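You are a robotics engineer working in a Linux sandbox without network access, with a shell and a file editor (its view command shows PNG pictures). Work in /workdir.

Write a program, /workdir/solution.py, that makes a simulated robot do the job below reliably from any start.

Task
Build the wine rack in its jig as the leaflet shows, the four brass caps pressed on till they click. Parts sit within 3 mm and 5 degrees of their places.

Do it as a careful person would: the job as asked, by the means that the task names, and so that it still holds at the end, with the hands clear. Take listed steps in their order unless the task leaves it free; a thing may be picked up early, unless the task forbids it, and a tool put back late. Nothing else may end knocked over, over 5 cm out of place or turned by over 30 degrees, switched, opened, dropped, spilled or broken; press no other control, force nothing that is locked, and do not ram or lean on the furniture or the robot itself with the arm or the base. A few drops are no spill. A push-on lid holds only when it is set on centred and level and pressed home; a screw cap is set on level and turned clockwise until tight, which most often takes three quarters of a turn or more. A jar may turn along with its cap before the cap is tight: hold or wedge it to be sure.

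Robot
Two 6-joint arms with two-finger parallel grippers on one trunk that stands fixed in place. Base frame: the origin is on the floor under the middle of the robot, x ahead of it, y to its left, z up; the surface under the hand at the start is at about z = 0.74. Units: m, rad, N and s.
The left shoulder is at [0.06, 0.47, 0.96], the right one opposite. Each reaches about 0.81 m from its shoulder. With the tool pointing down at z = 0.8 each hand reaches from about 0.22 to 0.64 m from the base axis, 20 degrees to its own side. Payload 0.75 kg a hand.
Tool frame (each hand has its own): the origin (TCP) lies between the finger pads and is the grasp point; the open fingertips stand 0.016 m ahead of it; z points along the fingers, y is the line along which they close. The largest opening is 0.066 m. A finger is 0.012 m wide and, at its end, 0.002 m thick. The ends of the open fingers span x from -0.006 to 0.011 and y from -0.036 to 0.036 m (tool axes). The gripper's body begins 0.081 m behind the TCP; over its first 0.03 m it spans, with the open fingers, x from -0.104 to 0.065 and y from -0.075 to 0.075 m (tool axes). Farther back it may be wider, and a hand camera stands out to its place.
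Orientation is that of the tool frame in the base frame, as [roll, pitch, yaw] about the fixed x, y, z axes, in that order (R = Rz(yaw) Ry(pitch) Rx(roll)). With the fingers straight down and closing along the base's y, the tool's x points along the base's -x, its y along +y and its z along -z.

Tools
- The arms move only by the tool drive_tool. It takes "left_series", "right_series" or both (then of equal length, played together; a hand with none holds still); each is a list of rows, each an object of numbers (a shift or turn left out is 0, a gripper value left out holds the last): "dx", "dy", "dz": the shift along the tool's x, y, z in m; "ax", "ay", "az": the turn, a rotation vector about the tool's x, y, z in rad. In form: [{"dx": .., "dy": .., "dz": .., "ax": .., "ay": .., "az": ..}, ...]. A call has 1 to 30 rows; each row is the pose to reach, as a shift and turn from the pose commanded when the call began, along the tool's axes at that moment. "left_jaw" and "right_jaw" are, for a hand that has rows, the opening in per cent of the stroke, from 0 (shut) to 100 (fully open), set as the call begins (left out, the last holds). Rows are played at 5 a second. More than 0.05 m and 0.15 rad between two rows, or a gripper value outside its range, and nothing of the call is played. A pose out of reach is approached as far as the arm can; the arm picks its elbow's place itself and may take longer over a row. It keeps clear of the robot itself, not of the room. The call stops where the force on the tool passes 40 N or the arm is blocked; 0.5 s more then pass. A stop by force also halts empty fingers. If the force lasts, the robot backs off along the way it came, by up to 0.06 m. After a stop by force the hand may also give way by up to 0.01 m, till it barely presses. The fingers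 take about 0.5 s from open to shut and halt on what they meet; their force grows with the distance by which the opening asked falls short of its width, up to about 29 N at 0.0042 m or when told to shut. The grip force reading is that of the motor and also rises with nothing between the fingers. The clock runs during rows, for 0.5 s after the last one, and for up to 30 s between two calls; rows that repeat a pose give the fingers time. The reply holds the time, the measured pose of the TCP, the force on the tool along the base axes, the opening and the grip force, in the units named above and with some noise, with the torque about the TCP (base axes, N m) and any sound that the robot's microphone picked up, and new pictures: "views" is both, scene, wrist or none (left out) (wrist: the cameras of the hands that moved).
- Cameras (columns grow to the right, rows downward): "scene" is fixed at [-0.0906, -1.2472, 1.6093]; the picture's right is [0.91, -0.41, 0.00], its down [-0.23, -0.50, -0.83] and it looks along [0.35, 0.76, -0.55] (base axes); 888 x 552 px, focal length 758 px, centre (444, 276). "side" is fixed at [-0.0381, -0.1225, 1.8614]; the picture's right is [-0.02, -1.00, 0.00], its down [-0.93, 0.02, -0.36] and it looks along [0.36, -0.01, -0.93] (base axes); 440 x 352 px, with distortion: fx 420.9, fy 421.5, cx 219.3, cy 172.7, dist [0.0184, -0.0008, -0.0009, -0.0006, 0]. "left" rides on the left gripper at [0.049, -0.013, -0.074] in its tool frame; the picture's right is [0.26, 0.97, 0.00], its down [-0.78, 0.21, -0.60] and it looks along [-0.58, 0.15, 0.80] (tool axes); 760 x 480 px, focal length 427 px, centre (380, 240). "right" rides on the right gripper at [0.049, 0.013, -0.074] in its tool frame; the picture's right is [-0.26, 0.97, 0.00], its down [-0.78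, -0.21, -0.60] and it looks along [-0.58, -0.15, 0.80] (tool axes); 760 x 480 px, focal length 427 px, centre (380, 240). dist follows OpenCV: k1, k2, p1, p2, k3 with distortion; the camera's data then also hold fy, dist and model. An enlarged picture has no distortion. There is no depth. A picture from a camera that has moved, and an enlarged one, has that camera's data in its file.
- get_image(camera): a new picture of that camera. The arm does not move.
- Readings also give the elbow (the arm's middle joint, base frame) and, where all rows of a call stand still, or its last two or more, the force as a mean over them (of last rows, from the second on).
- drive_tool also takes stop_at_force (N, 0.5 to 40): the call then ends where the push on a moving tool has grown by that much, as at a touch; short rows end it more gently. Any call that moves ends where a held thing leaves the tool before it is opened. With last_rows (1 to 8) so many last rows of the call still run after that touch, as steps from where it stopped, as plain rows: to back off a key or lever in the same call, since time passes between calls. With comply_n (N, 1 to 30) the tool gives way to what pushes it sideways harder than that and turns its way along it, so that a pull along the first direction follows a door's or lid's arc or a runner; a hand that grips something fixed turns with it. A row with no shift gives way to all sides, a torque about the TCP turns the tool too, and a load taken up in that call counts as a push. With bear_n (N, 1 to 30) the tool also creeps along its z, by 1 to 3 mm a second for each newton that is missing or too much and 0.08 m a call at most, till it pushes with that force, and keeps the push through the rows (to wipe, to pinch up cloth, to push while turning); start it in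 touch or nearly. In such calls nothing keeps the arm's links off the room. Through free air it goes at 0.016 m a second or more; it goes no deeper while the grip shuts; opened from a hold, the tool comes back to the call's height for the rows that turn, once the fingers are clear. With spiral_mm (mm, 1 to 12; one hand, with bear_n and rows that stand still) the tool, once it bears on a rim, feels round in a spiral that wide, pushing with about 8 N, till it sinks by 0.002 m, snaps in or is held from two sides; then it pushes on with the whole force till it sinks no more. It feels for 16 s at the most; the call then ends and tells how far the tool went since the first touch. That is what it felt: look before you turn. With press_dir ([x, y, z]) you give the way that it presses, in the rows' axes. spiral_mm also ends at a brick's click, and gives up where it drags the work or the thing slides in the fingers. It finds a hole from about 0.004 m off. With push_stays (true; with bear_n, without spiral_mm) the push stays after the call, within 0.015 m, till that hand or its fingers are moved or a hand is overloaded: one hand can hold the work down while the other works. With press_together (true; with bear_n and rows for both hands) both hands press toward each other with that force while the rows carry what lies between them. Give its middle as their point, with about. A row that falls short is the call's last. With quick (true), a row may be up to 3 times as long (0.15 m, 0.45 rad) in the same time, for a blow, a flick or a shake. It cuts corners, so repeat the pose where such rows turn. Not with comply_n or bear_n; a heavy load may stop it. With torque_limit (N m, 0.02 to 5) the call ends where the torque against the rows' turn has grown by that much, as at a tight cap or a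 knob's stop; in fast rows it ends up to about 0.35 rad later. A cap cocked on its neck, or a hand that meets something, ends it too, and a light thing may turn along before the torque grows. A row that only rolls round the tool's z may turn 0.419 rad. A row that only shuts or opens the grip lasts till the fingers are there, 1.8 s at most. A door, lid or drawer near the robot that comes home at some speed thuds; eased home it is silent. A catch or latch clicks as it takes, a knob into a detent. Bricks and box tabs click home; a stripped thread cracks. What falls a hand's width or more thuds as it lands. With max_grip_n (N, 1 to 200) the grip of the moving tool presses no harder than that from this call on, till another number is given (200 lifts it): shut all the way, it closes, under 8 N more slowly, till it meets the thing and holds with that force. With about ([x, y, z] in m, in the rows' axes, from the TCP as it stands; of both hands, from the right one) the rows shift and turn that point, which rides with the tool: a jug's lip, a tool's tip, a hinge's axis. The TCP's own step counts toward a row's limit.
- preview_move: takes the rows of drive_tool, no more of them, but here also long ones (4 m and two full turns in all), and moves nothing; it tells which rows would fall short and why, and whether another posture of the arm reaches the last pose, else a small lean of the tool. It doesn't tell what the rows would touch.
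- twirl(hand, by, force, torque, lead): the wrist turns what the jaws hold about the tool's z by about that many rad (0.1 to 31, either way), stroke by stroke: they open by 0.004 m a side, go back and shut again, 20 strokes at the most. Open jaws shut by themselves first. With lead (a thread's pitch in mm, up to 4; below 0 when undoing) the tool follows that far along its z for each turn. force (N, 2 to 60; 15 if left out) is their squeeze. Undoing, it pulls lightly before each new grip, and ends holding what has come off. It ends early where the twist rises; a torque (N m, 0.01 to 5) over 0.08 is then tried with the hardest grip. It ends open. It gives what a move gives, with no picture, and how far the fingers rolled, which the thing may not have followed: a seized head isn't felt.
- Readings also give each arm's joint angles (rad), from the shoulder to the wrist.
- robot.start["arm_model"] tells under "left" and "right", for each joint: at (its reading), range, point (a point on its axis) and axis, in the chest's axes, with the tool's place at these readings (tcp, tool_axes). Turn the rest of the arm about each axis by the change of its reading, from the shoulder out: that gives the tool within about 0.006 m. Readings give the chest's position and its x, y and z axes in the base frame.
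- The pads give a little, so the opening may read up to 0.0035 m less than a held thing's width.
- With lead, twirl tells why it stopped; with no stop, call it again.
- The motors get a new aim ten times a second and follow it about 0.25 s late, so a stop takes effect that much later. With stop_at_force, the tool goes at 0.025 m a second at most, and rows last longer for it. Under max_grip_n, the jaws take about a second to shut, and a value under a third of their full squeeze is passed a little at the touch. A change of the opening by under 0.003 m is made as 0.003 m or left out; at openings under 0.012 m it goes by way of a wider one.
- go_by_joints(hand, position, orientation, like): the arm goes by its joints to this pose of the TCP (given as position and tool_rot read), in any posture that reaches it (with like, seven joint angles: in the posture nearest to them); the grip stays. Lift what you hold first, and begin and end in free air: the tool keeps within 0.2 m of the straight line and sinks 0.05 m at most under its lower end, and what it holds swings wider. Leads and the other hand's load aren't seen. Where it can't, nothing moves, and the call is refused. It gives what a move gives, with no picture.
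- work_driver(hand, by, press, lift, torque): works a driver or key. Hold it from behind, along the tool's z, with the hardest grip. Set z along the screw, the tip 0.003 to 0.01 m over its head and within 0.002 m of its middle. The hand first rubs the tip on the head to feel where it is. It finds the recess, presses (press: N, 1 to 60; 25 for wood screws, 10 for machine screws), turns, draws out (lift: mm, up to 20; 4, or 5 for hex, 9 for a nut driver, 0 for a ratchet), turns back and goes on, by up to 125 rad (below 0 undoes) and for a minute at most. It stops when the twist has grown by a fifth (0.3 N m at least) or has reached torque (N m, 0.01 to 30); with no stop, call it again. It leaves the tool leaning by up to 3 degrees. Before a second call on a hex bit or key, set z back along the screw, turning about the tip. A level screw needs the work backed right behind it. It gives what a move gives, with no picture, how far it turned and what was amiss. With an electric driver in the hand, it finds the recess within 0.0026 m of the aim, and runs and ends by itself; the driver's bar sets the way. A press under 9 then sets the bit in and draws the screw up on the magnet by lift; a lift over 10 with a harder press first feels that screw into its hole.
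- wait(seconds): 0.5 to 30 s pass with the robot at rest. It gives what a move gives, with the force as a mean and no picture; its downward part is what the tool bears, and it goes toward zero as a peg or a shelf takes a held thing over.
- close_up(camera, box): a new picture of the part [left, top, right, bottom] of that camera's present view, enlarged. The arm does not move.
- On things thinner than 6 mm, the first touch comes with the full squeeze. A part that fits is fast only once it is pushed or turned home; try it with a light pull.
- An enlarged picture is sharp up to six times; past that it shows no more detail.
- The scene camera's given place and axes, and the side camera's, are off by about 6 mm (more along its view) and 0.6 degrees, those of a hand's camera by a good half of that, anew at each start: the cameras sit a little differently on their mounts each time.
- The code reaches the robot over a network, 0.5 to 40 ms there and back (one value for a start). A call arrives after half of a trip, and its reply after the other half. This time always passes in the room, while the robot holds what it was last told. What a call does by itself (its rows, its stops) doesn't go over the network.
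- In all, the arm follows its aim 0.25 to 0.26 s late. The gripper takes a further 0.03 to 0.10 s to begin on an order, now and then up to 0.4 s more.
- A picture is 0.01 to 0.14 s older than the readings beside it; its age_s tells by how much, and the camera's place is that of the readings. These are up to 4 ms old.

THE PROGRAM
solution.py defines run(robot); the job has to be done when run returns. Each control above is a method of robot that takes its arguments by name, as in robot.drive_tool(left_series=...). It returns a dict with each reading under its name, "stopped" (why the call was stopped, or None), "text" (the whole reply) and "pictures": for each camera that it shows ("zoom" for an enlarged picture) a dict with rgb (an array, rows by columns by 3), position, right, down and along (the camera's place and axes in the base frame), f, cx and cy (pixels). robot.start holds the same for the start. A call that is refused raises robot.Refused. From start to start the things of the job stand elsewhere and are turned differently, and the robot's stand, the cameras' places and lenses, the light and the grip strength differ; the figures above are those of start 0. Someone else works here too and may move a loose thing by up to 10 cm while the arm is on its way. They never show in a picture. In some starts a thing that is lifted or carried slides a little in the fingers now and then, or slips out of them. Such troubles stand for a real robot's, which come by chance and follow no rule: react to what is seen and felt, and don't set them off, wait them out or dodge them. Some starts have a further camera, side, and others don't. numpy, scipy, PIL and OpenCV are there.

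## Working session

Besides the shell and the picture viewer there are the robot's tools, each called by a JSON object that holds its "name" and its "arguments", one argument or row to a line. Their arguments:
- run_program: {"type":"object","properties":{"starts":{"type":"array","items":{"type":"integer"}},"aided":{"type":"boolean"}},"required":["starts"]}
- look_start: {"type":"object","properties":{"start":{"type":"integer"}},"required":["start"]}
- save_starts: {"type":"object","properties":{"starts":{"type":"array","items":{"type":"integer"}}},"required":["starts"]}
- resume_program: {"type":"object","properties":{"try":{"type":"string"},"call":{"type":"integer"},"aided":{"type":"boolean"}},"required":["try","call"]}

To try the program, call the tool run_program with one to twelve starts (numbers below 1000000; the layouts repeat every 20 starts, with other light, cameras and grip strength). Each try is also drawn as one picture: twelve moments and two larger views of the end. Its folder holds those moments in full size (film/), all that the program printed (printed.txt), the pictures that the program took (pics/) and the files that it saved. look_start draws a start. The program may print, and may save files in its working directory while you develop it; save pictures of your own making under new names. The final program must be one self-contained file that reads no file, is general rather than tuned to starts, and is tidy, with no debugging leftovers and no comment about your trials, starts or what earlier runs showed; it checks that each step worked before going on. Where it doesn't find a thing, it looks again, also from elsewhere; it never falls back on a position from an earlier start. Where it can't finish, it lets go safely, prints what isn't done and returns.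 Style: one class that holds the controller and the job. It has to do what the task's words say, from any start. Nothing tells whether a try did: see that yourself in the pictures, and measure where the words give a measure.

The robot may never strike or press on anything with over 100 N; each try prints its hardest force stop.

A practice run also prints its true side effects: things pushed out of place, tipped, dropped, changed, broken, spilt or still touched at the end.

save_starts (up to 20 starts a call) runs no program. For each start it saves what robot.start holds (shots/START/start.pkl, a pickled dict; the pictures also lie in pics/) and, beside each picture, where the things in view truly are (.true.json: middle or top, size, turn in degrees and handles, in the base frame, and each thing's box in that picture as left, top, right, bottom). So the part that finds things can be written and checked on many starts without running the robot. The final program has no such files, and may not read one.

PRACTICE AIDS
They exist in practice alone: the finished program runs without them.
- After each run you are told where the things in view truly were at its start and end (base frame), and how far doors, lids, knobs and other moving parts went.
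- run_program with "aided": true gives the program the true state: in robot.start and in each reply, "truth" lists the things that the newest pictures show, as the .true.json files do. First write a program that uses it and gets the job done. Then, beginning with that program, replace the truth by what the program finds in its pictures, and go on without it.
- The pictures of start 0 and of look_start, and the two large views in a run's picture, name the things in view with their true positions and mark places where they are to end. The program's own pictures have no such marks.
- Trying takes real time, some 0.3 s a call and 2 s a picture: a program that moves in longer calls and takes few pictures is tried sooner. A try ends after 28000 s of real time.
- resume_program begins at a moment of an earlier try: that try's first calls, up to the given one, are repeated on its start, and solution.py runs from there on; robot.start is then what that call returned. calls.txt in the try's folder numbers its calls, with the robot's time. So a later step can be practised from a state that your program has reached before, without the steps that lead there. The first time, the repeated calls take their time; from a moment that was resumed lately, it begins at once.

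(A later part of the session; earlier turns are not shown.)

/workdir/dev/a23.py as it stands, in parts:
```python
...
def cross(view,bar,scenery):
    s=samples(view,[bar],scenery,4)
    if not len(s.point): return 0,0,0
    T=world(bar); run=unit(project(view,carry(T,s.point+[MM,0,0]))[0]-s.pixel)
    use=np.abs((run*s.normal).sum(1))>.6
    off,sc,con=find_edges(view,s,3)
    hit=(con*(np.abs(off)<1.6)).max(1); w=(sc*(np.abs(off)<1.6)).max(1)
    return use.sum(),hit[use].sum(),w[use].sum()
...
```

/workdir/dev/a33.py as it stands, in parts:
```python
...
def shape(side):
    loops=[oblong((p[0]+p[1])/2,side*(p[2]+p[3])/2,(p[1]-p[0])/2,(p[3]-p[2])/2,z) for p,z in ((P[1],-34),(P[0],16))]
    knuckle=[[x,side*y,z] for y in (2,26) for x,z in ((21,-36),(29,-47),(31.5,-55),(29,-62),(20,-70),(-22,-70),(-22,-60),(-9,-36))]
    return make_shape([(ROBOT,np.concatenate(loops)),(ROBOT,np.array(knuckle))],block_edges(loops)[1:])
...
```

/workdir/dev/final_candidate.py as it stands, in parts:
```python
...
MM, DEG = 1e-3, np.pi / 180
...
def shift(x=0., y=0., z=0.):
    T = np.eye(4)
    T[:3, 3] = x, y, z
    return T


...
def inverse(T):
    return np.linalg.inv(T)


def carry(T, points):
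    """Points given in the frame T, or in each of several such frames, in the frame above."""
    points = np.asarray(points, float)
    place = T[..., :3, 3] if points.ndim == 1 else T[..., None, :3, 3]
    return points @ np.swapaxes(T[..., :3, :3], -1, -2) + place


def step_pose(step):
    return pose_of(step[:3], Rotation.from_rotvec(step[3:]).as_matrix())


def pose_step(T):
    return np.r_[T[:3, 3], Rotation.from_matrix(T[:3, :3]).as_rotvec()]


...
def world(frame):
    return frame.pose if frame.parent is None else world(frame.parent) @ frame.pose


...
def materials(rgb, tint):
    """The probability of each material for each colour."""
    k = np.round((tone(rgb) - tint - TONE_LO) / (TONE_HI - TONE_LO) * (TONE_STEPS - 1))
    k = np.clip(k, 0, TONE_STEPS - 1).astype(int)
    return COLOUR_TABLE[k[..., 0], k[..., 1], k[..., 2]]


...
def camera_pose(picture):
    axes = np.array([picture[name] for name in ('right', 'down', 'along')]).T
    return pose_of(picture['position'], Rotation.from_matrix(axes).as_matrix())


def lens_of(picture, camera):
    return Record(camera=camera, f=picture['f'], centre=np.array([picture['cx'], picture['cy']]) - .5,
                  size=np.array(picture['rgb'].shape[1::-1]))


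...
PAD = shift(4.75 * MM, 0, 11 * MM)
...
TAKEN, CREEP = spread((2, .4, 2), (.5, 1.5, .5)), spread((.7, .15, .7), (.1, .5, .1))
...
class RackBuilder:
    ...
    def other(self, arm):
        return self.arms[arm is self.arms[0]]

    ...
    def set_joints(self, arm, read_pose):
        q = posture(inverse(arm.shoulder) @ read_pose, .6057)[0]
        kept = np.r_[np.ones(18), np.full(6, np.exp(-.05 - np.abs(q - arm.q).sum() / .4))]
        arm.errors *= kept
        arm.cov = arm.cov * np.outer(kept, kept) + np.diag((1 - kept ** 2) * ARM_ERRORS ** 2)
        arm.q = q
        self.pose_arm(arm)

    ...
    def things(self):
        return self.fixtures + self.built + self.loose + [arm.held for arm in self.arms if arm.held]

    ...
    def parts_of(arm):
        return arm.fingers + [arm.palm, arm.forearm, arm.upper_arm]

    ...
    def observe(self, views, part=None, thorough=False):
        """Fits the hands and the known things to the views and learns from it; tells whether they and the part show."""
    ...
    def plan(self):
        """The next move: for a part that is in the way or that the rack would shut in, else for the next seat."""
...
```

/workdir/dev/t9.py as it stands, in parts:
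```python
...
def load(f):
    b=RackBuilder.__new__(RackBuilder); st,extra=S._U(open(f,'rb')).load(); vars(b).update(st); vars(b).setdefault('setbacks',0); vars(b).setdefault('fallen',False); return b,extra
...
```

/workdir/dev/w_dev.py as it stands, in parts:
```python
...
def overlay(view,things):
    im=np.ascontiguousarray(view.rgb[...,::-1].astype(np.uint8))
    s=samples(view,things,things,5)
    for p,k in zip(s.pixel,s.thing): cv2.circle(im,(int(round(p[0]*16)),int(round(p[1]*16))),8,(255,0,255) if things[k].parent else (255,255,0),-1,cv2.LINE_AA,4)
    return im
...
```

View /workdir/dev/m1.png

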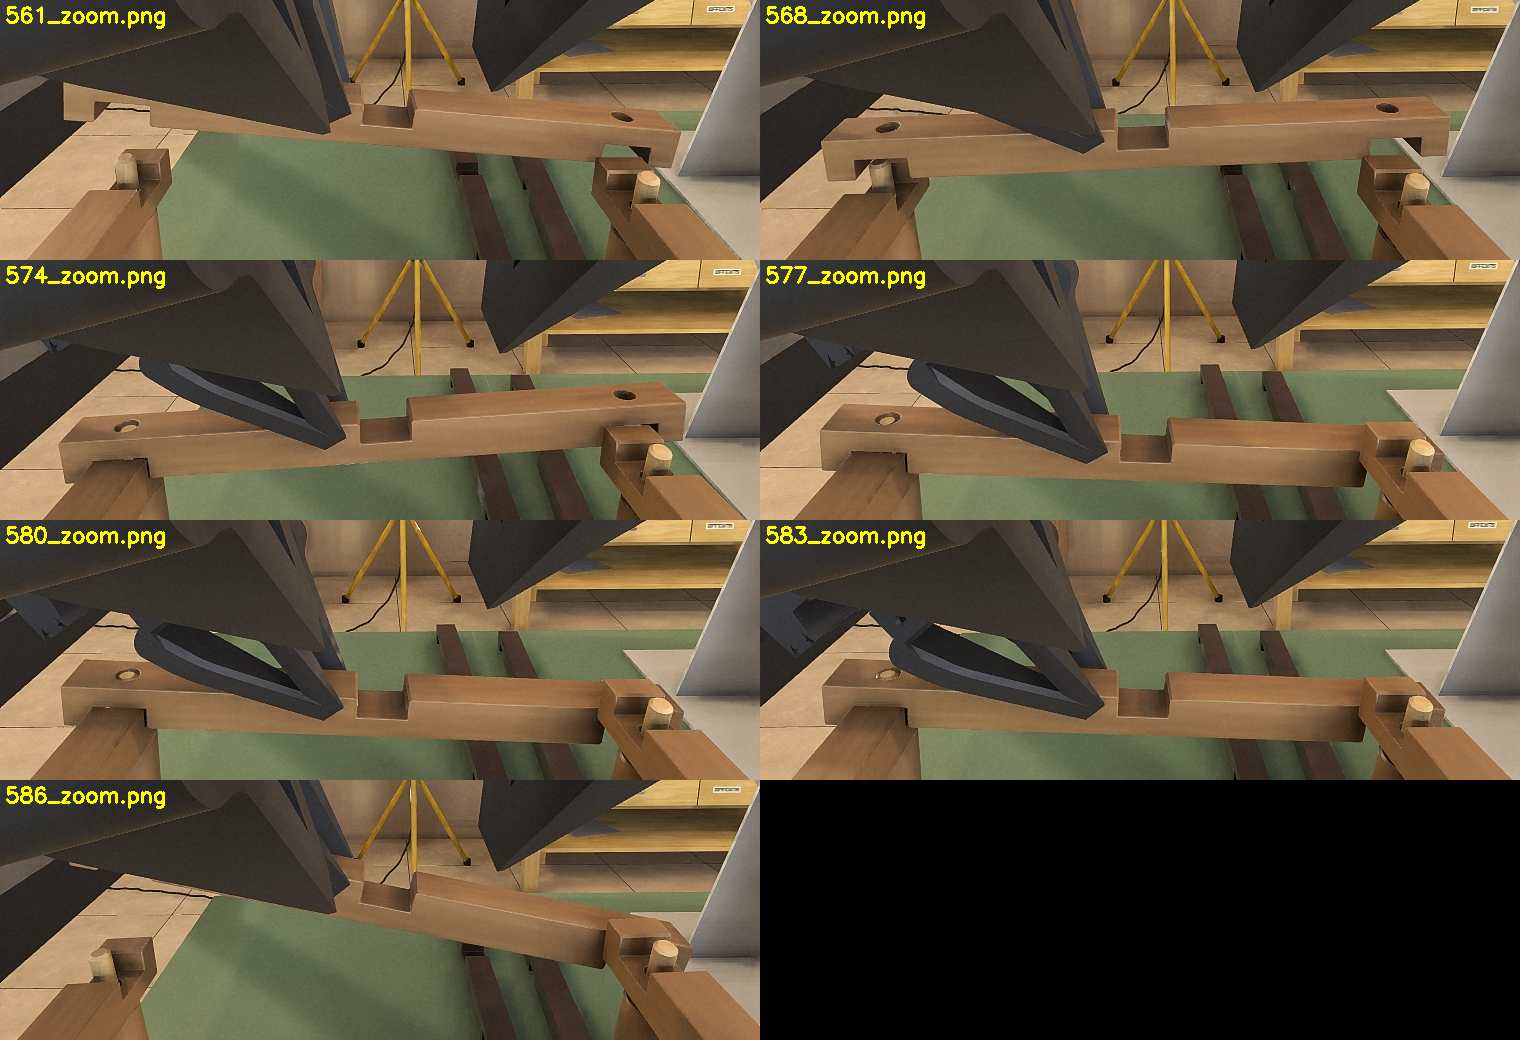

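```bash
cd /workdir/dev; ./use.sh w_dev.py; sed -n '/^def samples/,$p' src/c_vision.py
```

```text
def samples(view, things, scenery, gap=7):
    """The things' edge points that should show, with their normal in the picture and the materials beside them."""
    found = [outline(view, thing, gap) for thing in things]
    point, pixel, depth, run = [np.concatenate(column) for column in zip(*found)]
    thing = np.repeat(np.arange(len(things)), [len(row[0]) for row in found])
    normal = np.c_[-run[:, 1], run[:, 0]]
    hit, material, owner = [a.reshape(3, -1) for a in
                            cast(view, np.r_[pixel, pixel - 2 * normal, pixel + 2 * normal], scenery)]
    own = owner[1:] == np.array([(scenery + view.blinds).index(each) for each in things])[thing]
    use = (hit[0] > depth - 1.1 * MM) & (own | (hit[1:] > depth - 3 * MM - 12 * depth / view.f)).all(0)
    return Record(point=point[use], pixel=pixel[use], normal=normal[use], thing=thing[use],
                  sides=material[1:, use].T)


def jacobian(view, seen, things, free):
    """How each sample's pixel moves with steps of the free frames: samples x 2 x parameters."""
    C, riding = world(view.camera), chain(view.camera)
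    J = np.zeros((len(seen.point), 2, 6 * len(free)))
    for k in np.unique(seen.thing):
        use, carrying = seen.thing == k, chain(things[k])
        places = carry(world(things[k]), seen.point[use])
        p = carry(inverse(C), places)
        lens = view.f / p[:, 2, None, None] * (C[:3, :2].T - (p[:, :2] / p[:, 2:])[:, :, None] * C[:3, 2])
        for i, frame in enumerate(free):
            sign = (frame in carrying) - (frame in riding)
            if sign:
                T = world(frame)
                local = sign * lens @ T[:3, :3]
                J[use, :, 6 * i:6 * i + 6] = np.dstack([local, np.cross(carry(inverse(T), places)[:, None], local)])
    return J


def find_edges(view, seen, reach):
    """The three likeliest edges of the picture along each sample's normal: offsets, scores and contrasts."""
    at = seen.pixel[:, None] + np.arange(-reach - 3, reach + 4)[:, None] * seen.normal[:, None]
    run = seen.normal[:, None, ::-1] * [1, -1]
    profile = np.mean([cv2.remap(view.rgb, (at + k * run).astype(np.float32), None, cv2.INTER_LINEAR,
                                 borderMode=cv2.BORDER_REPLICATE) for k in range(-2, 3)], 0)
    tones, rows, n = tone(profile), np.arange(len(profile)), 2 * reach + 1
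    strength = np.linalg.norm((tones[:, 3:-1] - tones[:, 1:-3]) * [1, 2, 1], axis=2)
    peak = (strength[:, 1:-1] >= strength[:, :-2]) & (strength[:, 1:-1] > strength[:, 2:])
    chance = materials((profile[:, 1:] + profile[:, :-1]) / 2, view.tint)
    a, b = chance[rows, :, seen.sides[:, 0]], chance[rows, :, seen.sides[:, 1]]
    suits = np.where(seen.sides[:, :1] == seen.sides[:, 1:], .5 * np.minimum(a[:, :n], a[:, 5:]),
                     .9 * np.clip(a[:, :n] - a[:, 5:] + b[:, 5:] - b[:, :n], 0, 1))
    contrast = peak * np.clip((strength[:, 1:-1] - .03) / .15, 0, 1)
    score = contrast * (.1 + suits)
    best, rows = np.argsort(-score, 1)[:, :3], rows[:, None]
    slope = ((profile[:, 3:-1] - profile[:, 1:-3]) ** 2).sum(2)
    before, on, after = [slope[rows, best + k] for k in range(3)]
    return best - reach + 1.3 * (after - before) / (before + on + after + 1e-6), score[rows, best], contrast[rows, best]


def search(view, things, scenery, free, rng, count=1500):
    """Moves the free frames to where the things' outlines best part the picture's materials."""
    seen = samples(view, things, scenery, 9)
    use = rng.permutation(np.flatnonzero(seen.sides[:, 0] != seen.sides[:, 1]))[:350]
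    if len(use) < 10:
        return
    root = np.linalg.cholesky(block_diag(*[frame.cov for frame in free]))
    J = (jacobian(view, seen, things, free)[use] @ root).reshape(-1, len(root)).astype(np.float32)
    metric = J.T @ J / len(use)
    steps = rng.normal(size=(count, len(root)))
    for scale in np.geomspace(max(np.sqrt(np.trace(metric)) / 4, 3), 2.5, 5):
        chance = np.pad(cv2.GaussianBlur(view.chance, (0, 0), scale / 3), ((1, 1), (1, 1), (0, 0)))
        height, width, depth = chance.shape
        at = (seen.pixel[use] + (steps.astype(np.float32) @ J.T).reshape(len(steps), -1, 2)) / 2 + 1.25
        score = -.004 * (steps ** 2).sum(1)
        for side in (-1, 1):
            cell = np.clip(at + side * scale / 2 * seen.normal[use], 0, [width - 1, height - 1]).astype(int)
            k = (cell[..., 1] * width + cell[..., 0]) * depth
            score += side * (chance.take(k + seen.sides[use, 1]) - chance.take(k + seen.sides[use, 0])).mean(1) / 2
        order = np.argsort(-score)
        jitter = np.linalg.cholesky(np.linalg.inv(metric / (.45 * scale) ** 2 + 3 * np.eye(len(root))))
        parents = order[(rng.random(count // 2) ** 2 * count / 25).astype(int)]
        steps = np.r_[steps[order[:1]], steps[parents] + rng.normal(size=(count // 2, len(root))) @ jitter.T]
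    for frame, step in zip(free, (root @ steps[0]).reshape(-1, 6)):
        frame.pose = frame.pose @ step_pose(step)


def fit(views, things, scenery, free, prior=None, reaches=(8, 4, 3)):
    """Moves the free frames till the things' edges lie on the pictures' edges.

    Gives the frames' covariances and, by view and thing, how many edge points should show, how many do,
    and how many lie on a crisp edge of whatever colours.
    """
    prior = [frame.pose for frame in free] if prior is None else prior
    known = information = block_diag(*[np.linalg.inv(frame.cov) for frame in free])
    due = found = crisp = np.zeros((len(views), len(things)))
    for reach in reaches:
        rows = []
        for k, view in enumerate(views):
            seen = samples(view, things, scenery)
            if len(seen.point):
                rows.append((np.einsum('ij,ijk->ik', seen.normal, jacobian(view, seen, things, free)),
                             *find_edges(view, seen, reach), seen.thing + k * len(things)))
        if not rows:
            break
        J, offset, score, contrast, tally = [np.concatenate(column) for column in zip(*rows)]
        moved = np.concatenate([pose_step(inverse(pose) @ frame.pose) for pose, frame in zip(prior, free)])
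        step = np.zeros(len(moved))
        for width in np.geomspace(.7 * reach, max(.8, reach / 5), 8):
            weight = score * np.exp(-.5 * ((offset - (J @ step)[:, None]) / width) ** 2)
            weight /= weight.sum(1, keepdims=True) + .2
            variance = max(width, 1.3) ** 2
            information = (J.T * weight.sum(1) / variance) @ J + known
            step = np.linalg.solve(information, J.T @ (weight * offset).sum(1) / variance - known @ moved)
        for frame, own in zip(free, step.reshape(-1, 6)):
            frame.pose = frame.pose @ step_pose(own)
        hits = (contrast * (np.abs(offset - (J @ step)[:, None]) < 1.3)).max(1)
        due, found, crisp = [np.bincount(tally, w, due.size).reshape(due.shape) for w in (None, weight.sum(1), hits)]
    cov = np.linalg.inv(information)
    return Record(due=due, found=found, crisp=crisp, support=found.sum() / max(due.sum(), 1),
                  cov={frame: cov[6 * i:6 * i + 6, 6 * i:6 * i + 6] for i, frame in enumerate(free)})


def reconsider(view, part, scenery, poses):
    """Gives a part on the table another pose, near one of these, if its edges show clearly better there."""
    doubt, reaches, margin = ((2, 1), (9, 4), 8) if part.kind in BARS else ((4, 10), (16, 8, 4), 3)
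    tries = []
    for pose in (part.pose, *poses):
        part.pose, part.cov = pose, lying(pose, *doubt)
        result = fit([view], [part], scenery, [part], reaches=reaches)
        tries.append((result.crisp.sum() - result.due.sum() / 2 + (0 if tries else margin), part.pose, part.cov))
    _, part.pose, part.cov = max(tries, key=lambda row: row[0])


def pixel_grid(view, gap):
    x, y = np.meshgrid(*[np.arange(n // gap) * gap + (gap - 1) / 2 for n in view.size])
    return np.c_[x.ravel(), y.ravel()], x.shape


def colours_at(views, thing, scenery):
    """For points of a thing that should show in the views, the probability that they have its colour."""
    chances = [np.zeros(1)]
    for view in views:
        pixel, depth = project(view, carry(world(thing), thing.shape.filling))
        pixel = pixel[(depth > .02) & (pixel > 0).all(1) & (pixel < view.size - 2).all(1)]
        _, material, owner = cast(view, pixel, scenery)
        shows = owner == scenery.index(thing)
        column, row = (pixel[shows] / 2).astype(int).T
        chances.append(view.chance[row, column, material[shows]])
    return np.concatenate(chances)


def filled(views, thing, scenery):
    return colours_at(views, thing, scenery).mean()


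def notches_agree(views, bar, scenery):
    """Whether a bar's upper face is unevenly lit where it should be notched and even elsewhere, from -1 to 1."""
    T, total = world(bar), 0
    up = np.round(T[2, :3])
    along, across = np.meshgrid(np.arange(-17, 18) * MM, np.array([-7, -6, 6, 7]) * MM)
    patch = along[..., None] * [1, 0, 0] + across[..., None] * np.cross(up, [1, 0, 0]) + up * bar.shape.hi
    for mark, notch in zip(bar.shape.marks, bar.shape.notches):
        votes = []
        for view in views:
            pixel, depth = project(view, carry(T, mark + patch))
            if (depth > .02).all() and (pixel > 0).all() and (pixel < view.size - 1).all():
                if (cast(view, pixel[:, ::4].reshape(-1, 2), scenery)[0] > depth[:, ::4].ravel() - 3 * MM).all():
                    light = tone(cv2.remap(view.rgb, pixel.astype(np.float32), None, cv2.INTER_LINEAR))[..., 0].mean(0)
                    light -= np.linspace(light[:3].mean(), light[-3:].mean(), len(light))
                    votes.append(np.clip(np.log(light.std() / .07 + 1e-6), -1, 1))
        total += (1 if up[2] * notch >= 0 else -1) * sum(votes) / (len(votes) + .3) / 3
    return total


MAP_CELL = 4 * MM
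MAP_GRID = np.stack(np.meshgrid(np.arange(-.4, .44, MAP_CELL), np.arange(-.7, .7, MAP_CELL), indexing='ij'), -1)


def table_map(views, scenery, z):
    """The materials as seen from above at height z, leaving out what the scenery explains or hides."""
    points = np.dstack([MAP_GRID, np.full(MAP_GRID.shape[:2], z)])
    total, weights = np.zeros((*MAP_GRID.shape[:2], len(COLOURS))), 1e-6
    for view in views:
        pixels, size = pixel_grid(view, 4)
        free = (cast(view, pixels, scenery)[2] < 0).reshape(size).astype(np.float32)
        pixel, depth = project(view, points)
        at = (pixel + .5).astype(np.float32)
        sight = points - world(view.camera)[:3, 3]
        weight = cv2.remap(cv2.erode(free, None), at / 4 - .5, None, cv2.INTER_NEAREST) * (depth > .02)
        weight = (weight * sight[..., 2] ** 6 / (sight ** 2).sum(-1) ** 4).astype(np.float32)[..., None]
        total, weights = total + weight * cv2.remap(view.chance, at / 2 - .5, None, cv2.INTER_LINEAR), weights + weight
    return total / weights


def oblongs(inside, around, length, width, yaws, count):
    """The likeliest places in a map for an oblong of one material amid another: scores and poses, best first."""
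    n = int(np.hypot(length, width) / 2 * MM / MAP_CELL) + 4
    offsets = np.mgrid[-n:n + 1, -n:n + 1].transpose(1, 2, 0) * MAP_CELL / MM
    best, best_yaw, cores = np.zeros(inside.shape), np.zeros(inside.shape, int), []
    for k, yaw in enumerate(yaws):
        beyond = (np.abs(offsets @ turn(2, yaw)[:2, :2]) - [length / 2, width / 2]).max(-1)
        core, rim = beyond < -1, (beyond > 2) & (beyond < 11)
        within, without = [cv2.filter2D(chance, -1, np.float32(mask / mask.sum()), borderType=cv2.BORDER_CONSTANT)
                           for chance, mask in ((inside, core), (around, rim))]
        score = within * (.3 + .7 * without)
        best_yaw[score > best], best = k, np.maximum(best, score)
        cores.append(np.argwhere(core) - n)
    peaks = np.argwhere((best == cv2.dilate(best, np.ones((5, 5)))) & (best > .13))
    found, taken = [], np.zeros(inside.shape, bool)
    for i, j in peaks[np.argsort(-best[tuple(peaks.T)])][:20 * count]:
        cells = tuple(np.clip(cores[best_yaw[i, j]] + [i, j], 0, np.array(inside.shape) - 1).T)
        if taken[cells].mean() < .15:
            taken[cells] = True
            found.append((best[i, j], shift(*MAP_GRID[i, j]) @ turn(2, yaws[best_yaw[i, j]])))
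    return found[:count]
```

{"name": "run_program", "arguments": {
  "starts": [84,86]
}}

```text
start 84: the program ran to its end; ended at 1456 s after 867 calls; force stops 0; side effects: none; picture: runs/035_start84/film.png
truly, at the start (base frame, m): oak rail middle [0.333, 0.237, 0.749], turned -96.0 degrees; oak rail middle [0.346, -0.399, 0.749], turned -89.0 degrees; oak cross bar middle [0.498, -0.364, 0.749], turned -89.0 degrees; oak cross bar middle [0.436, 0.206, 0.749], turned -95.0 degrees; dark cross bar middle [0.543, 0.242, 0.749], turned -89.0 degrees; dark key bar middle [0.596, -0.406, 0.749], turned -88.0 degrees; oak rail middle [0.385, 0.239, 0.749], turned -90.0 degrees; oak rail middle [0.292, -0.433, 0.749], turned 86.0 degrees; oak cross bar middle [0.418, -0.365, 0.749], turned -78.0 degrees; oak cross bar middle [0.495, 0.207, 0.749], turned -90.0 degrees; dark cross bar middle [0.545, -0.395, 0.749], turned -91.0 degrees; dark key bar middle [0.599, 0.224, 0.749], turned -93.0 degrees; oak post middle [0.648, 0.09, 0.819], turned 90.0 degrees; oak post middle [0.648, 0.04, 0.819], turned 90.0 degrees; oak post middle [0.648, -0.01, 0.819], turned 90.0 degrees; oak post middle [0.648, -0.06, 0.819], turned 90.0 degrees
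truly, at the end (base frame, m): oak rail middle [0.361, -0.084, 0.881], turned 90.0 degrees; oak rail middle [0.569, -0.085, 0.758], turned 90.0 degrees; oak cross bar middle [0.465, -0.189, 0.881], turned 180.0 degrees; oak cross bar middle [0.465, 0.019, 0.758], turned 0.0 degrees; dark cross bar middle [0.465, -0.085, 0.881], turned 0.0 degrees; dark key bar middle [0.465, -0.085, 0.758], turned -90.0 degrees; oak rail middle [0.361, -0.085, 0.758], turned 90.0 degrees; oak rail middle [0.569, -0.085, 0.881], turned -90.0 degrees; oak cross bar middle [0.465, -0.189, 0.758], turned -180.0 degrees; oak cross bar middle [0.466, 0.019, 0.881], turned 0.0 degrees; dark cross bar middle [0.465, -0.085, 0.758], turned 0.0 degrees; dark key bar middle [0.465, -0.085, 0.881], turned -90.0 degrees; oak post middle [0.361, 0.02, 0.824], turned -32.0 degrees; oak post middle [0.57, 0.019, 0.824], turned 26.0 degrees; oak post middle [0.361, -0.188, 0.824], turned 31.0 degrees; oak post middle [0.569, -0.189, 0.824], turned 45.0 degrees
The rack is built; all caps have clicked.
built 20

start 86: the program ran to its end; ended at 1303 s after 779 calls; force stops 0; side effects: none; picture: runs/035_start86/film.png
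truly, at the start (base frame, m): oak rail middle [0.273, 0.195, 0.749], turned -85.0 degrees; oak rail middle [0.338, -0.454, 0.749], turned -88.0 degrees; oak cross bar middle [0.435, -0.423, 0.749], turned -96.0 degrees; oak cross bar middle [0.391, 0.188, 0.749], turned -94.0 degrees; dark cross bar middle [0.502, 0.187, 0.749], turned -87.0 degrees; dark key bar middle [0.567, -0.454, 0.749], turned -90.0 degrees; oak rail middle [0.329, 0.147, 0.749], turned -89.0 degrees; oak rail middle [0.259, -0.446, 0.749], turned -89.0 degrees; oak cross bar middle [0.388, -0.434, 0.749], turned -90.0 degrees; oak cross bar middle [0.458, 0.158, 0.749], turned -89.0 degrees; dark cross bar middle [0.521, -0.454, 0.749], turned -89.0 degrees; dark key bar middle [0.548, 0.138, 0.749], turned -91.0 degrees; oak post middle [0.598, 0.04, 0.819], turned 90.0 degrees; oak post middle [0.598, -0.01, 0.819], turned 90.0 degrees; oak post middle [0.598, -0.06, 0.819], turned 90.0 degrees; oak post middle [0.598, -0.11, 0.819], turned 90.0 degrees
truly, at the end (base frame, m): oak rail middle [0.311, -0.135, 0.881], turned 90.0 degrees; oak rail middle [0.519, -0.136, 0.881], turned 90.0 degrees; oak cross bar middle [0.415, -0.239, 0.758], turned 180.0 degrees; oak cross bar middle [0.415, -0.031, 0.758], turned 180.0 degrees; dark cross bar middle [0.415, -0.135, 0.881], turned 180.0 degrees; dark key bar middle [0.415, -0.135, 0.758], turned 90.0 degrees; oak rail middle [0.311, -0.135, 0.758], turned 90.0 degrees; oak rail middle [0.519, -0.135, 0.758], turned 90.0 degrees; oak cross bar middle [0.415, -0.239, 0.881], turned 180.0 degrees; oak cross bar middle [0.415, -0.031, 0.881], turned 0.0 degrees; dark cross bar middle [0.415, -0.135, 0.758], turned 180.0 degrees; dark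 key bar middle [0.415, -0.135, 0.881], turned -90.0 degrees; oak post middle [0.311, -0.031, 0.824], turned 14.0 degrees; oak post middle [0.311, -0.239, 0.824], turned 16.0 degrees; oak post middle [0.518, -0.031, 0.824], turned 90.0 degrees; oak post middle [0.519, -0.24, 0.824], turned -30.0 degrees
The rack is built; all caps have clicked.
built 20
```

```bash
cd /workdir/dev; cat t9.py; cat t10.py; cat om.py; grep -n "PLAN\|LOSE\|HEARD.*thud\|survey" ../runs/035_start84/dbg.txt | cut -c1-170 | head -40;  grep -n "PLAN\|LOSE\|HEARD.*thud\|survey" ../runs/035_start86/dbg.txt | cut -c1-170 | head -24
```

```text
import sys,pickle,time,os
sys.path.insert(0,'..')
from solution import *
import solution as S
np.set_printoptions(suppress=True,linewidth=200)
def load(f):
    b=RackBuilder.__new__(RackBuilder); st,extra=S._U(open(f,'rb')).load(); vars(b).update(st); vars(b).setdefault('setbacks',0); vars(b).setdefault('fallen',False); return b,extra
def held_case(f):
    b,_=load(f); b.lost=[]; m=b.plan(); arm,part=m.arm,m.part
    arm.q=b.joints_for(arm,lifted(part.kind,part.pose@m.grip))[0]; arm.width=HANDLING[part.kind].width; b.pose_arm(arm)
    b.loose.remove(part); part.pose=inverse(m.grip); part.parent=arm.grip; arm.grip.pose=shift(); arm.held=part
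    h=HANDLING[part.kind]; t=m.target
    st=t.pose@h.turns@m.grip; turned=h.turns[b.stance_costs(arm,h,st,b.obstacles(),8).argmin()]
    goal=b.joints_for(arm,shift(z=t.depth+.025)@t.pose@turned@m.grip)[0]
    return b,arm,goal
CASES=[('15',541),('15',593),('15',687),('5',637),('16',844),('17',549)]
if __name__=='__main__':
  for s,n in CASES:
    b,arm,goal=held_case('../runs/019_start%s/state%d.pkl'%(s,n))
    T=world(arm.jaws); print(s,n,arm.name,mm(T[:3,3]),'z',T[:3,2].round(2),'x',T[:3,0].round(2))
    for name,d in(('up',lambda k:shift(z=k)@T),('back',lambda k:T@shift(z=-k))):
        q=b.joints_for(arm,np.array([d(k) for k in np.arange(0,.2,.025)]))[0]
        print('  ',name,mm(b.room(arm,q,arm.width,b.obstacles(),arm.held)))
    t=time.process_time(); p=b.route(arm,goal,arm.width); print('  route',None if p is None else len(p),round(time.process_time()-t,2))
from t9 import *
def obs(run,n):
    b,(views,part,th)=load('../runs/%s/obs%d.pkl'%(run,n))
    for v in views: thaw(v)
    b.lost=getattr(b,'lost',[])
    return b,views,part,th
def thaw(v):
    v.rgb=cv2.imdecode(v.rgb,1).astype(np.float32); v.chance=materials(cv2.resize(v.rgb,None,fx=.5,fy=.5,interpolation=cv2.INTER_AREA),v.tint); return v
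def raw(v,g=1): return np.clip(v.rgb[...,::-1]*g,0,255).astype(np.uint8)
import sys,cv2,numpy as np
# om.py out scale files...
out,scale=sys.argv[1],float(sys.argv[2]); tiles=[]
for f in sys.argv[3:]:
    im=cv2.imread(f)
    for k in range(0,im.shape[1],760):
        t=im[:,k:k+760].copy(); t=cv2.resize(t,(760,480)); cv2.putText(t,f.split('/')[-1],(5,20),0,.6,(0,255,255),2); tiles.append(t)
cols=2 if scale>.7 else 3
while len(tiles)%cols: tiles.append(tiles[0]*0)
im=np.vstack([np.hstack(tiles[i:i+cols]) for i in range(0,len(tiles),cols)])
cv2.imwrite(out,cv2.resize(im,None,fx=scale,fy=scale,interpolation=cv2.INTER_AREA))
18:55 75 survey [] []
19:55 75 PLAN 0 cap right cost 2.0 tilt -30 roll 0 at [-0.0,-0.0,8.8] from [158.9,-63.0,-8.0] to [-160.0,-28.0,-8.0] 6.0s
31:75 133 PLAN 0 rail right cost 0.5 tilt 30 roll 0 at [34.0,0.0,0.8] from [-119.3,-313.6,0.7] to [104.0,0.0,9.0] 9.9s
49:107 191 PLAN 1 rail left cost 0.1 tilt 24 roll 0 at [-20.0,0.0,0.6] from [-80.0,325.0,0.9] to [-104.0,0.0,9.0] 4.0s
66:134 237 PLAN 2 cross left cost 0.1 tilt 24 roll 0 at [20.0,0.0,0.6] from [-29.5,292.1,1.0] to [0.0,104.0,9.0] 6.5s
92:177 303 PLAN 3 cross right cost 0.0 tilt 6 roll 0 at [-20.0,0.0,-0.5] from [-46.5,-280.6,0.8] to [0.0,-104.0,9.0] 3.9s
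110:208 351 PLAN 4 middle right cost 0.0 tilt 6 roll 0 at [20.0,0.0,-0.5] from [79.9,-310.4,0.4] to [0.0,0.0,9.0] 2.6s
129:246 410 PLAN 5 key right cost 0.1 tilt 12 roll 0 at [-20.0,0.0,-0.1] from [131.3,-322.2,0.2] to [0.0,0.0,9.0] 2.0s
147:279 467 PLAN 6 post right cost 1.4 tilt 60 roll 0 at [0.0,0.0,93.8] from [183.3,75.2,13.3] to [-104.0,-104.0,18.0] 11.1s
165:316 541 PLAN 7 post left cost 0.3 tilt 42 roll 0 at [0.0,0.0,50.1] from [182.9,175.0,13.8] to [-104.0,104.0,18.0] 5.5s
184:353 609 PLAN 8 post right cost 0.6 tilt 48 roll 0 at [0.0,0.0,65.1] from [182.9,25.3,13.5] to [104.0,-104.0,18.0] 2.1s
204:385 657 PLAN 9 post left cost 0.8 tilt 54 roll 0 at [0.0,0.0,94.0] from [182.9,124.8,13.6] to [104.0,104.0,18.0] 0.8s
222:421 727 PLAN 10 rail right cost 0.4 tilt 36 roll 0 at [20.0,0.0,1.0] from [-172.9,-348.1,0.5] to [104.0,0.0,132.0] 1.5s
225:425 736 PLAN 10 rail right cost 0.6 tilt 24 roll 0 at [34.0,0.0,0.6] from [-166.6,-244.6,0.6] to [104.0,0.0,132.0] 1.4s
227:428 743  LOSE rail [-166.6,-244.6,0.6]
246:485 828 survey [] []
247:485 828 PLAN 10 rail right cost 0.4 tilt 36 roll 0 at [34.0,0.0,1.0] from [-173.1,-348.9,1.0] to [104.0,0.0,132.0] 1.5s
266:518 887 PLAN 11 rail left cost 0.1 tilt 24 roll 0 at [-20.0,0.0,0.6] from [-132.6,322.1,0.5] to [-104.0,0.0,132.0] 0.9s
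293:563 959 PLAN 12 cross left cost 0.1 tilt 24 roll 0 at [20.0,0.0,0.6] from [29.4,291.6,0.7] to [0.0,104.0,132.0] 2.2s
311:595 1016 PLAN 13 cross right cost 0.0 tilt 6 roll 0 at [20.0,-0.0,-0.5] from [32.3,-279.8,-0.2] to [0.0,-104.0,132.0] 0.8s
317:604 1036  LOSE cross [35.5,-279.1,36.9]
321:617 1056 survey [] []
322:617 1056 PLAN 13 cross right cost 0.0 tilt 6 roll 0 at [-20.0,0.0,-0.5] from [35.4,-275.4,1.0] to [0.0,-104.0,132.0] 0.9s
340:651 1113 PLAN 14 middle left cost 1.5 tilt -48 roll 0 at [60.0,-0.0,1.1] from [77.6,326.7,0.1] to [0.0,0.0,132.0] 0.9s
357:680 1162 PLAN 15 key left cost 0.7 tilt 36 roll 0 at [34.0,0.0,1.0] from [134.0,310.4,-0.4] to [0.0,0.0,132.0] 0.6s
377:718 1216 PLAN 16 cap right cost 0.3 tilt 30 roll 0 at [0.0,0.0,8.8] from [196.8,-164.7,-8.2] to [-104.0,-104.0,143.0] 2.7s
403:753 1271 PLAN 17 cap right cost 0.3 tilt 30 roll 0 at [0.0,0.0,8.8] from [206.1,-214.8,-8.7] to [-104.0,104.0,143.0] 1.8s
428:789 1326 PLAN 18 cap right cost 0.3 tilt 36 roll 0 at [0.0,0.0,9.0] from [-159.9,-27.7,-8.8] to [104.0,-104.0,143.0] 1.4s
453:823 1379 PLAN 19 cap left cost 0.9 tilt 36 roll 0 at [0.0,-0.0,9.0] from [207.8,236.1,-8.1] to [104.0,104.0,143.0] 0.4s
18:55 75 survey [] []
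19:55 75 PLAN 0 cap right cost 1.5 tilt 30 roll 0 at [0.0,0.0,8.8] from [154.1,-19.2,-8.0] to [200.0,-244.0,-8.0] 6.7s
31:75 139 PLAN 0 rail right cost 0.6 tilt 30 roll 0 at [20.0,0.0,0.8] from [-155.6,-311.4,0.9] to [104.0,0.0,9.0] 12.4s
48:104 200 PLAN 1 rail left cost 0.2 tilt 30 roll 0 at [-20.0,0.0,0.8] from [-85.9,283.2,1.0] to [-104.0,0.0,9.0] 4.4s
65:135 251 PLAN 2 cross left cost 0.2 tilt 24 roll 0 at [-20.0,0.0,0.6] from [-23.5,323.1,0.8] to [0.0,104.0,9.0] 6.2s
83:166 301 PLAN 3 cross right cost 0.0 tilt 6 roll 0 at [-20.0,0.0,-0.5] from [22.1,-288.6,0.9] to [0.0,-104.0,9.0] 5.9s
101:198 350 PLAN 4 middle right cost 0.0 tilt 6 roll 0 at [-20.0,0.0,-0.5] from [106.7,-320.6,0.2] to [0.0,0.0,9.0] 3.5s
119:233 406 PLAN 5 key right cost 0.1 tilt 12 roll 0 at [20.0,0.0,-0.1] from [152.4,-320.1,0.5] to [0.0,0.0,9.0] 2.1s
137:265 461 PLAN 6 middle left cost 1.7 tilt 6 roll 0 at [-20.0,0.0,-0.5] from [86.9,322.4,0.6] to [-88.0,284.0,1.0] 8.0s
149:287 500 PLAN 6 post right cost 0.6 tilt 48 roll 0 at [0.0,0.0,94.1] from [182.7,125.2,14.0] to [-104.0,-104.0,18.0] 9.7s
167:319 556 PLAN 7 post left cost 0.3 tilt 42 roll 0 at [0.0,-0.0,50.1] from [182.7,175.0,13.5] to [-104.0,104.0,18.0] 6.2s
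185:349 602 PLAN 8 post right cost 0.1 tilt 36 roll 0 at [0.0,0.0,50.0] from [182.8,25.2,13.7] to [104.0,-104.0,18.0] 3.4s
203:386 673 PLAN 9 post right cost 0.2 tilt 36 roll 0 at [0.0,0.0,50.0] from [183.2,74.9,13.8] to [104.0,104.0,18.0] 1.3s
221:419 720 PLAN 10 rail right cost 0.2 tilt 18 roll 0 at [20.0,0.0,0.3] from [-76.6,-319.1,-0.0] to [104.0,0.0,132.0] 1.6s
239:451 774 PLAN 11 rail left cost 0.2 tilt 24 roll 0 at [-20.0,0.0,0.6] from [-142.2,329.8,0.8] to [-104.0,0.0,132.0] 0.9s
257:482 824 PLAN 12 cross left cost 0.2 tilt 30 roll 0 at [20.0,0.0,0.8] from [43.3,293.7,0.1] to [0.0,104.0,132.0] 1.6s
275:517 883 PLAN 13 cross right cost 0.1 tilt 6 roll 0 at [20.0,0.0,-0.5] from [-27.2,-300.5,0.0] to [0.0,-104.0,132.0] 0.8s
293:547 924 PLAN 14 middle right cost 0.5 tilt -30 roll 0 at [-20.0,0.0,0.8] from [-88.4,284.4,0.0] to [0.0,0.0,132.0] 0.7s
311:581 974 PLAN 15 key left cost 0.5 tilt 36 roll 0 at [34.0,0.0,1.0] from [133.2,273.7,-0.1] to [0.0,0.0,132.0] 0.7s
329:613 1024 PLAN 16 cap right cost 0.0 tilt 12 roll 0 at [0.0,0.0,7.9] from [199.0,-245.5,-8.1] to [-104.0,-104.0,143.0] 3.8s
354:652 1092 PLAN 17 cap right cost 0.0 tilt 12 roll 0 at [0.0,0.0,7.9] from [200.6,-195.1,-8.4] to [-104.0,104.0,143.0] 2.8s
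380:696 1164 PLAN 18 cap right cost 0.1 tilt 12 roll 0 at [0.0,0.0,7.9] from [168.3,-138.9,-8.5] to [104.0,-104.0,143.0] 1.3s
405:734 1226 PLAN 19 cap right cost 0.5 tilt 36 roll 0 at [0.0,0.0,9.0] from [178.4,-90.8,-8.6] to [104.0,104.0,143.0] 0.5s
```

```bash
cd /workdir/dev; sed -n 293,311p ../runs/035_start84/dbg.txt | cut -c1-220; cat > t40.py <<'E'
from t10 import *
import json
def shot(b,run,name,arm,width=None):
    j=json.load(open('../runs/%s/pics/%s.json'%(run,name))); rgb=cv2.imread('../runs/%s/pics/%s.png'%(run,name))[...,::-1]
    pic={**j,'rgb':rgb}
    if width is not None: arm.width=width
    b.set_joints(arm,camera_pose(pic)@inverse(arm.camera.pose))
    return pic
def view_of(b,arm,pic):
    rgb=pic['rgb'].astype(np.float32)
    return Record(rgb=rgb,chance=materials(cv2.resize(rgb,None,fx=.5,fy=.5,interpolation=cv2.INTER_AREA),arm.tint),tint=arm.tint,arm=arm,**vars(lens_of(pic,arm.camera)),blinds=arm.fingers+b.parts_of(b.other(arm)))
def look(b,views,part=None,thorough=False,tag=''):
    e=[v.arm.hand.pose for v in views]
    if part: mover=part.parent or part; p=mover.pose
    ok=b.observe(views,part,thorough); out=[]
    for v,x in zip(views,e):
        d=pose_step(inverse(x)@v.arm.hand.pose); out.append('%s %.1fmm %.2fd'%(v.arm.name[0],np.linalg.norm(d[:3])/MM,np.linalg.norm(d[3:])/DEG))
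    if part: d=pose_step(inverse(p)@mover.pose); out.append('part %s %s'%(mm(d[:3]),(d[3:]/DEG).round(1).tolist())); out.append(mm(carry(world(part),part.shape.marks)))
    print(tag,ok,*out)
    return np.hstack([cv2.resize(overlay(v,b.things()),(760,480)) for v in views])
if __name__=='__main__':
    R='034_start84'
    b,_=load('../runs/035_start84/state563.pkl'); b.rng=np.random.default_rng(int(sys.argv[1]) if sys.argv[1:] else 0); L,Rr=b.arms
    m=b.plan(); part=m.part
    ims=[]
    ims.append(look(b,[view_of(b,L,shot(b,R,'546_left',L,.0298))],part,tag='546'))
    p=shot(b,R,'551_left',L,.018)
    pose=inverse(shift(z=-.035)@world(L.jaws))@part.pose; grip=m.grip
    print(mm(pose[:3,3]),mm(inverse(grip)[:3,3]))
    closing = pose[:3, :3] @ grip[:3, 1].round()
    part.pose = PAD @ step_pose(np.r_[0, 0, 0, np.cross(closing, [0, 1, 0])]) @ inverse(PAD) @ pose; part.pose[1,3]=0
    b.loose.remove(part); part.parent, L.held, L.grip.pose, L.grip.cov = L.grip, part, shift(), TAKEN
    ims.append(look(b,[view_of(b,L,p)],part,tag='551'))
    ims=[np.hstack(ims)]
    for a in (560,567,573):
        p=shot(b,R,'%d_left'%a,L); q=shot(b,R,'%d_zoom'%(a+1),Rr)
        print('  expected',mm(carry(world(part),part.shape.marks)))
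        ims.append(look(b,[view_of(b,L,p),view_of(b,Rr,q)],part,tag=str(a)))
    cv2.imwrite('m1.png',np.vstack(ims[:3]))
E
python3 t40.py
```

```text
563 959 PLAN 12 cross left cost 0.1 tilt 24 roll 0 at [20.0,0.0,0.6] from [29.4,291.6,0.7] to [0.0,104.0,132.0] 2.2s
566 968   obs True l 0.4mm 0.03d part [-0.1,-0.1,-0.1] [-0.0, 0.1, -0.2]  [sup 0.63 part 141,185/229 fill 0.96] 0.2s
567 970   settle True 1 [[-0.1,-0.3,-0.8],[-0.1,-0.3,-0.8]]
569 973   settle True 2 [[0.3,1.1,0.0],[0.3,1.1,0.0]]
572 976   obs True l 0.1mm 0.02d part [-0.0,-0.0,0.2] [-0.3, -0.5, -0.0]  [sup 0.66 part 127,175/188 fill 0.71] 0.3s
572 976  take True width 19.1
580 1003  watcher True [0.6,-208.7,120.3] 0.5s
582 1003   obs True l 0.2mm 0.04d r 0.2mm 0.10d part [-0.0,0.1,-0.1] [0.1, 0.6, -0.2]  [sup 0.65 part 286,427/448 fill 0.71] 0.5s
583 1005   settle True 1 [[-0.5,-0.3,1.5],[-0.5,-0.1,0.3]]
585 1005   obs True l 0.2mm 0.03d r 0.1mm 0.05d part [-0.0,-0.0,0.1] [-0.1, 0.0, -0.1]  [sup 0.65 part 326,490/508 fill 0.69] 0.5s
585 1005   dip [[-0.5,-0.6,-4.3],[-0.6,-0.2,-5.6]]
586 1008   dip [[0.3,-1.0,10.6],[0.3,-0.8,9.4]]
588 1008   obs True l 0.1mm 0.05d r 0.1mm 0.03d part [-0.0,0.0,0.1] [0.1, -0.0, 0.0]  [sup 0.65 part 300,437/466 fill 0.72] 1.1s
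588 1008  enter True [[-0.2,-0.6,10.9],[-0.2,-0.6,9.6]]
591 1010   obs True l 0.2mm 0.06d r 0.1mm 0.03d part [0.0,-0.0,-0.0] [0.1, -0.0, 0.1]  [sup 0.66 part 300,429/456 fill 0.77] 0.9s
591 1010  lower True [[-0.0,-0.5,-0.9],[-0.0,-0.1,-1.2]]
595 1016   obs True l 0.2mm 0.04d r 0.1mm 0.02d part [-0.3,0.3,-1.2] [-0.0, 0.0, -0.1]  [sup 0.65 part 352,479/509 fill 0.74] 1.4s
595 1016  release True [0.3,0.3,-0.1]
595 1016 PLAN 13 cross right cost 0.0 tilt 6 roll 0 at [20.0,-0.0,-0.5] from [32.3,-279.8,-0.2] to [0.0,-104.0,132.0] 0.8s
546 True l 0.3mm 0.04d part [-0.7,-0.6,0.1] [0.1, 0.0, -0.1] [[29.1,186.9,0.5],[30.0,290.9,0.8],[30.9,394.9,1.1]]
[22.1,1.3,20.3] [22.8,0.0,19.7]
551 True l 0.1mm 0.04d part [0.6,-0.0,0.8] [-0.3, -0.1, 0.1] [[29.8,186.0,34.7],[31.1,290.0,35.2],[32.3,394.0,35.7]]
  expected [[109.3,113.9,170.5],[5.4,110.6,171.2],[-98.6,107.3,171.9]]
560 True l 1.2mm 0.12d r 0.4mm 0.35d part [-0.3,0.2,4.7] [0.8, -7.4, -1.5] [[107.2,117.6,148.6],[4.4,111.2,162.7],[-98.5,104.8,176.9]]
  expected [[105.8,107.7,155.3],[1.8,106.0,155.3],[-102.2,104.4,155.4]]
567 True l 1.0mm 0.12d r 0.5mm 0.23d part [-0.1,0.0,0.2] [0.4, 0.7, -0.6] [[105.0,109.7,156.1],[1.1,106.7,155.1],[-102.9,103.6,154.0]]
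  expected [[103.8,104.4,143.2],[-0.2,101.9,142.7],[-104.1,99.3,142.1]]
573 True l 0.5mm 0.06d r 0.2mm 0.14d part [-0.1,-0.5,0.3] [0.1, 1.6, -0.4] [[103.7,106.1,146.5],[-0.2,102.8,143.0],[-104.1,99.6,139.6]]
```

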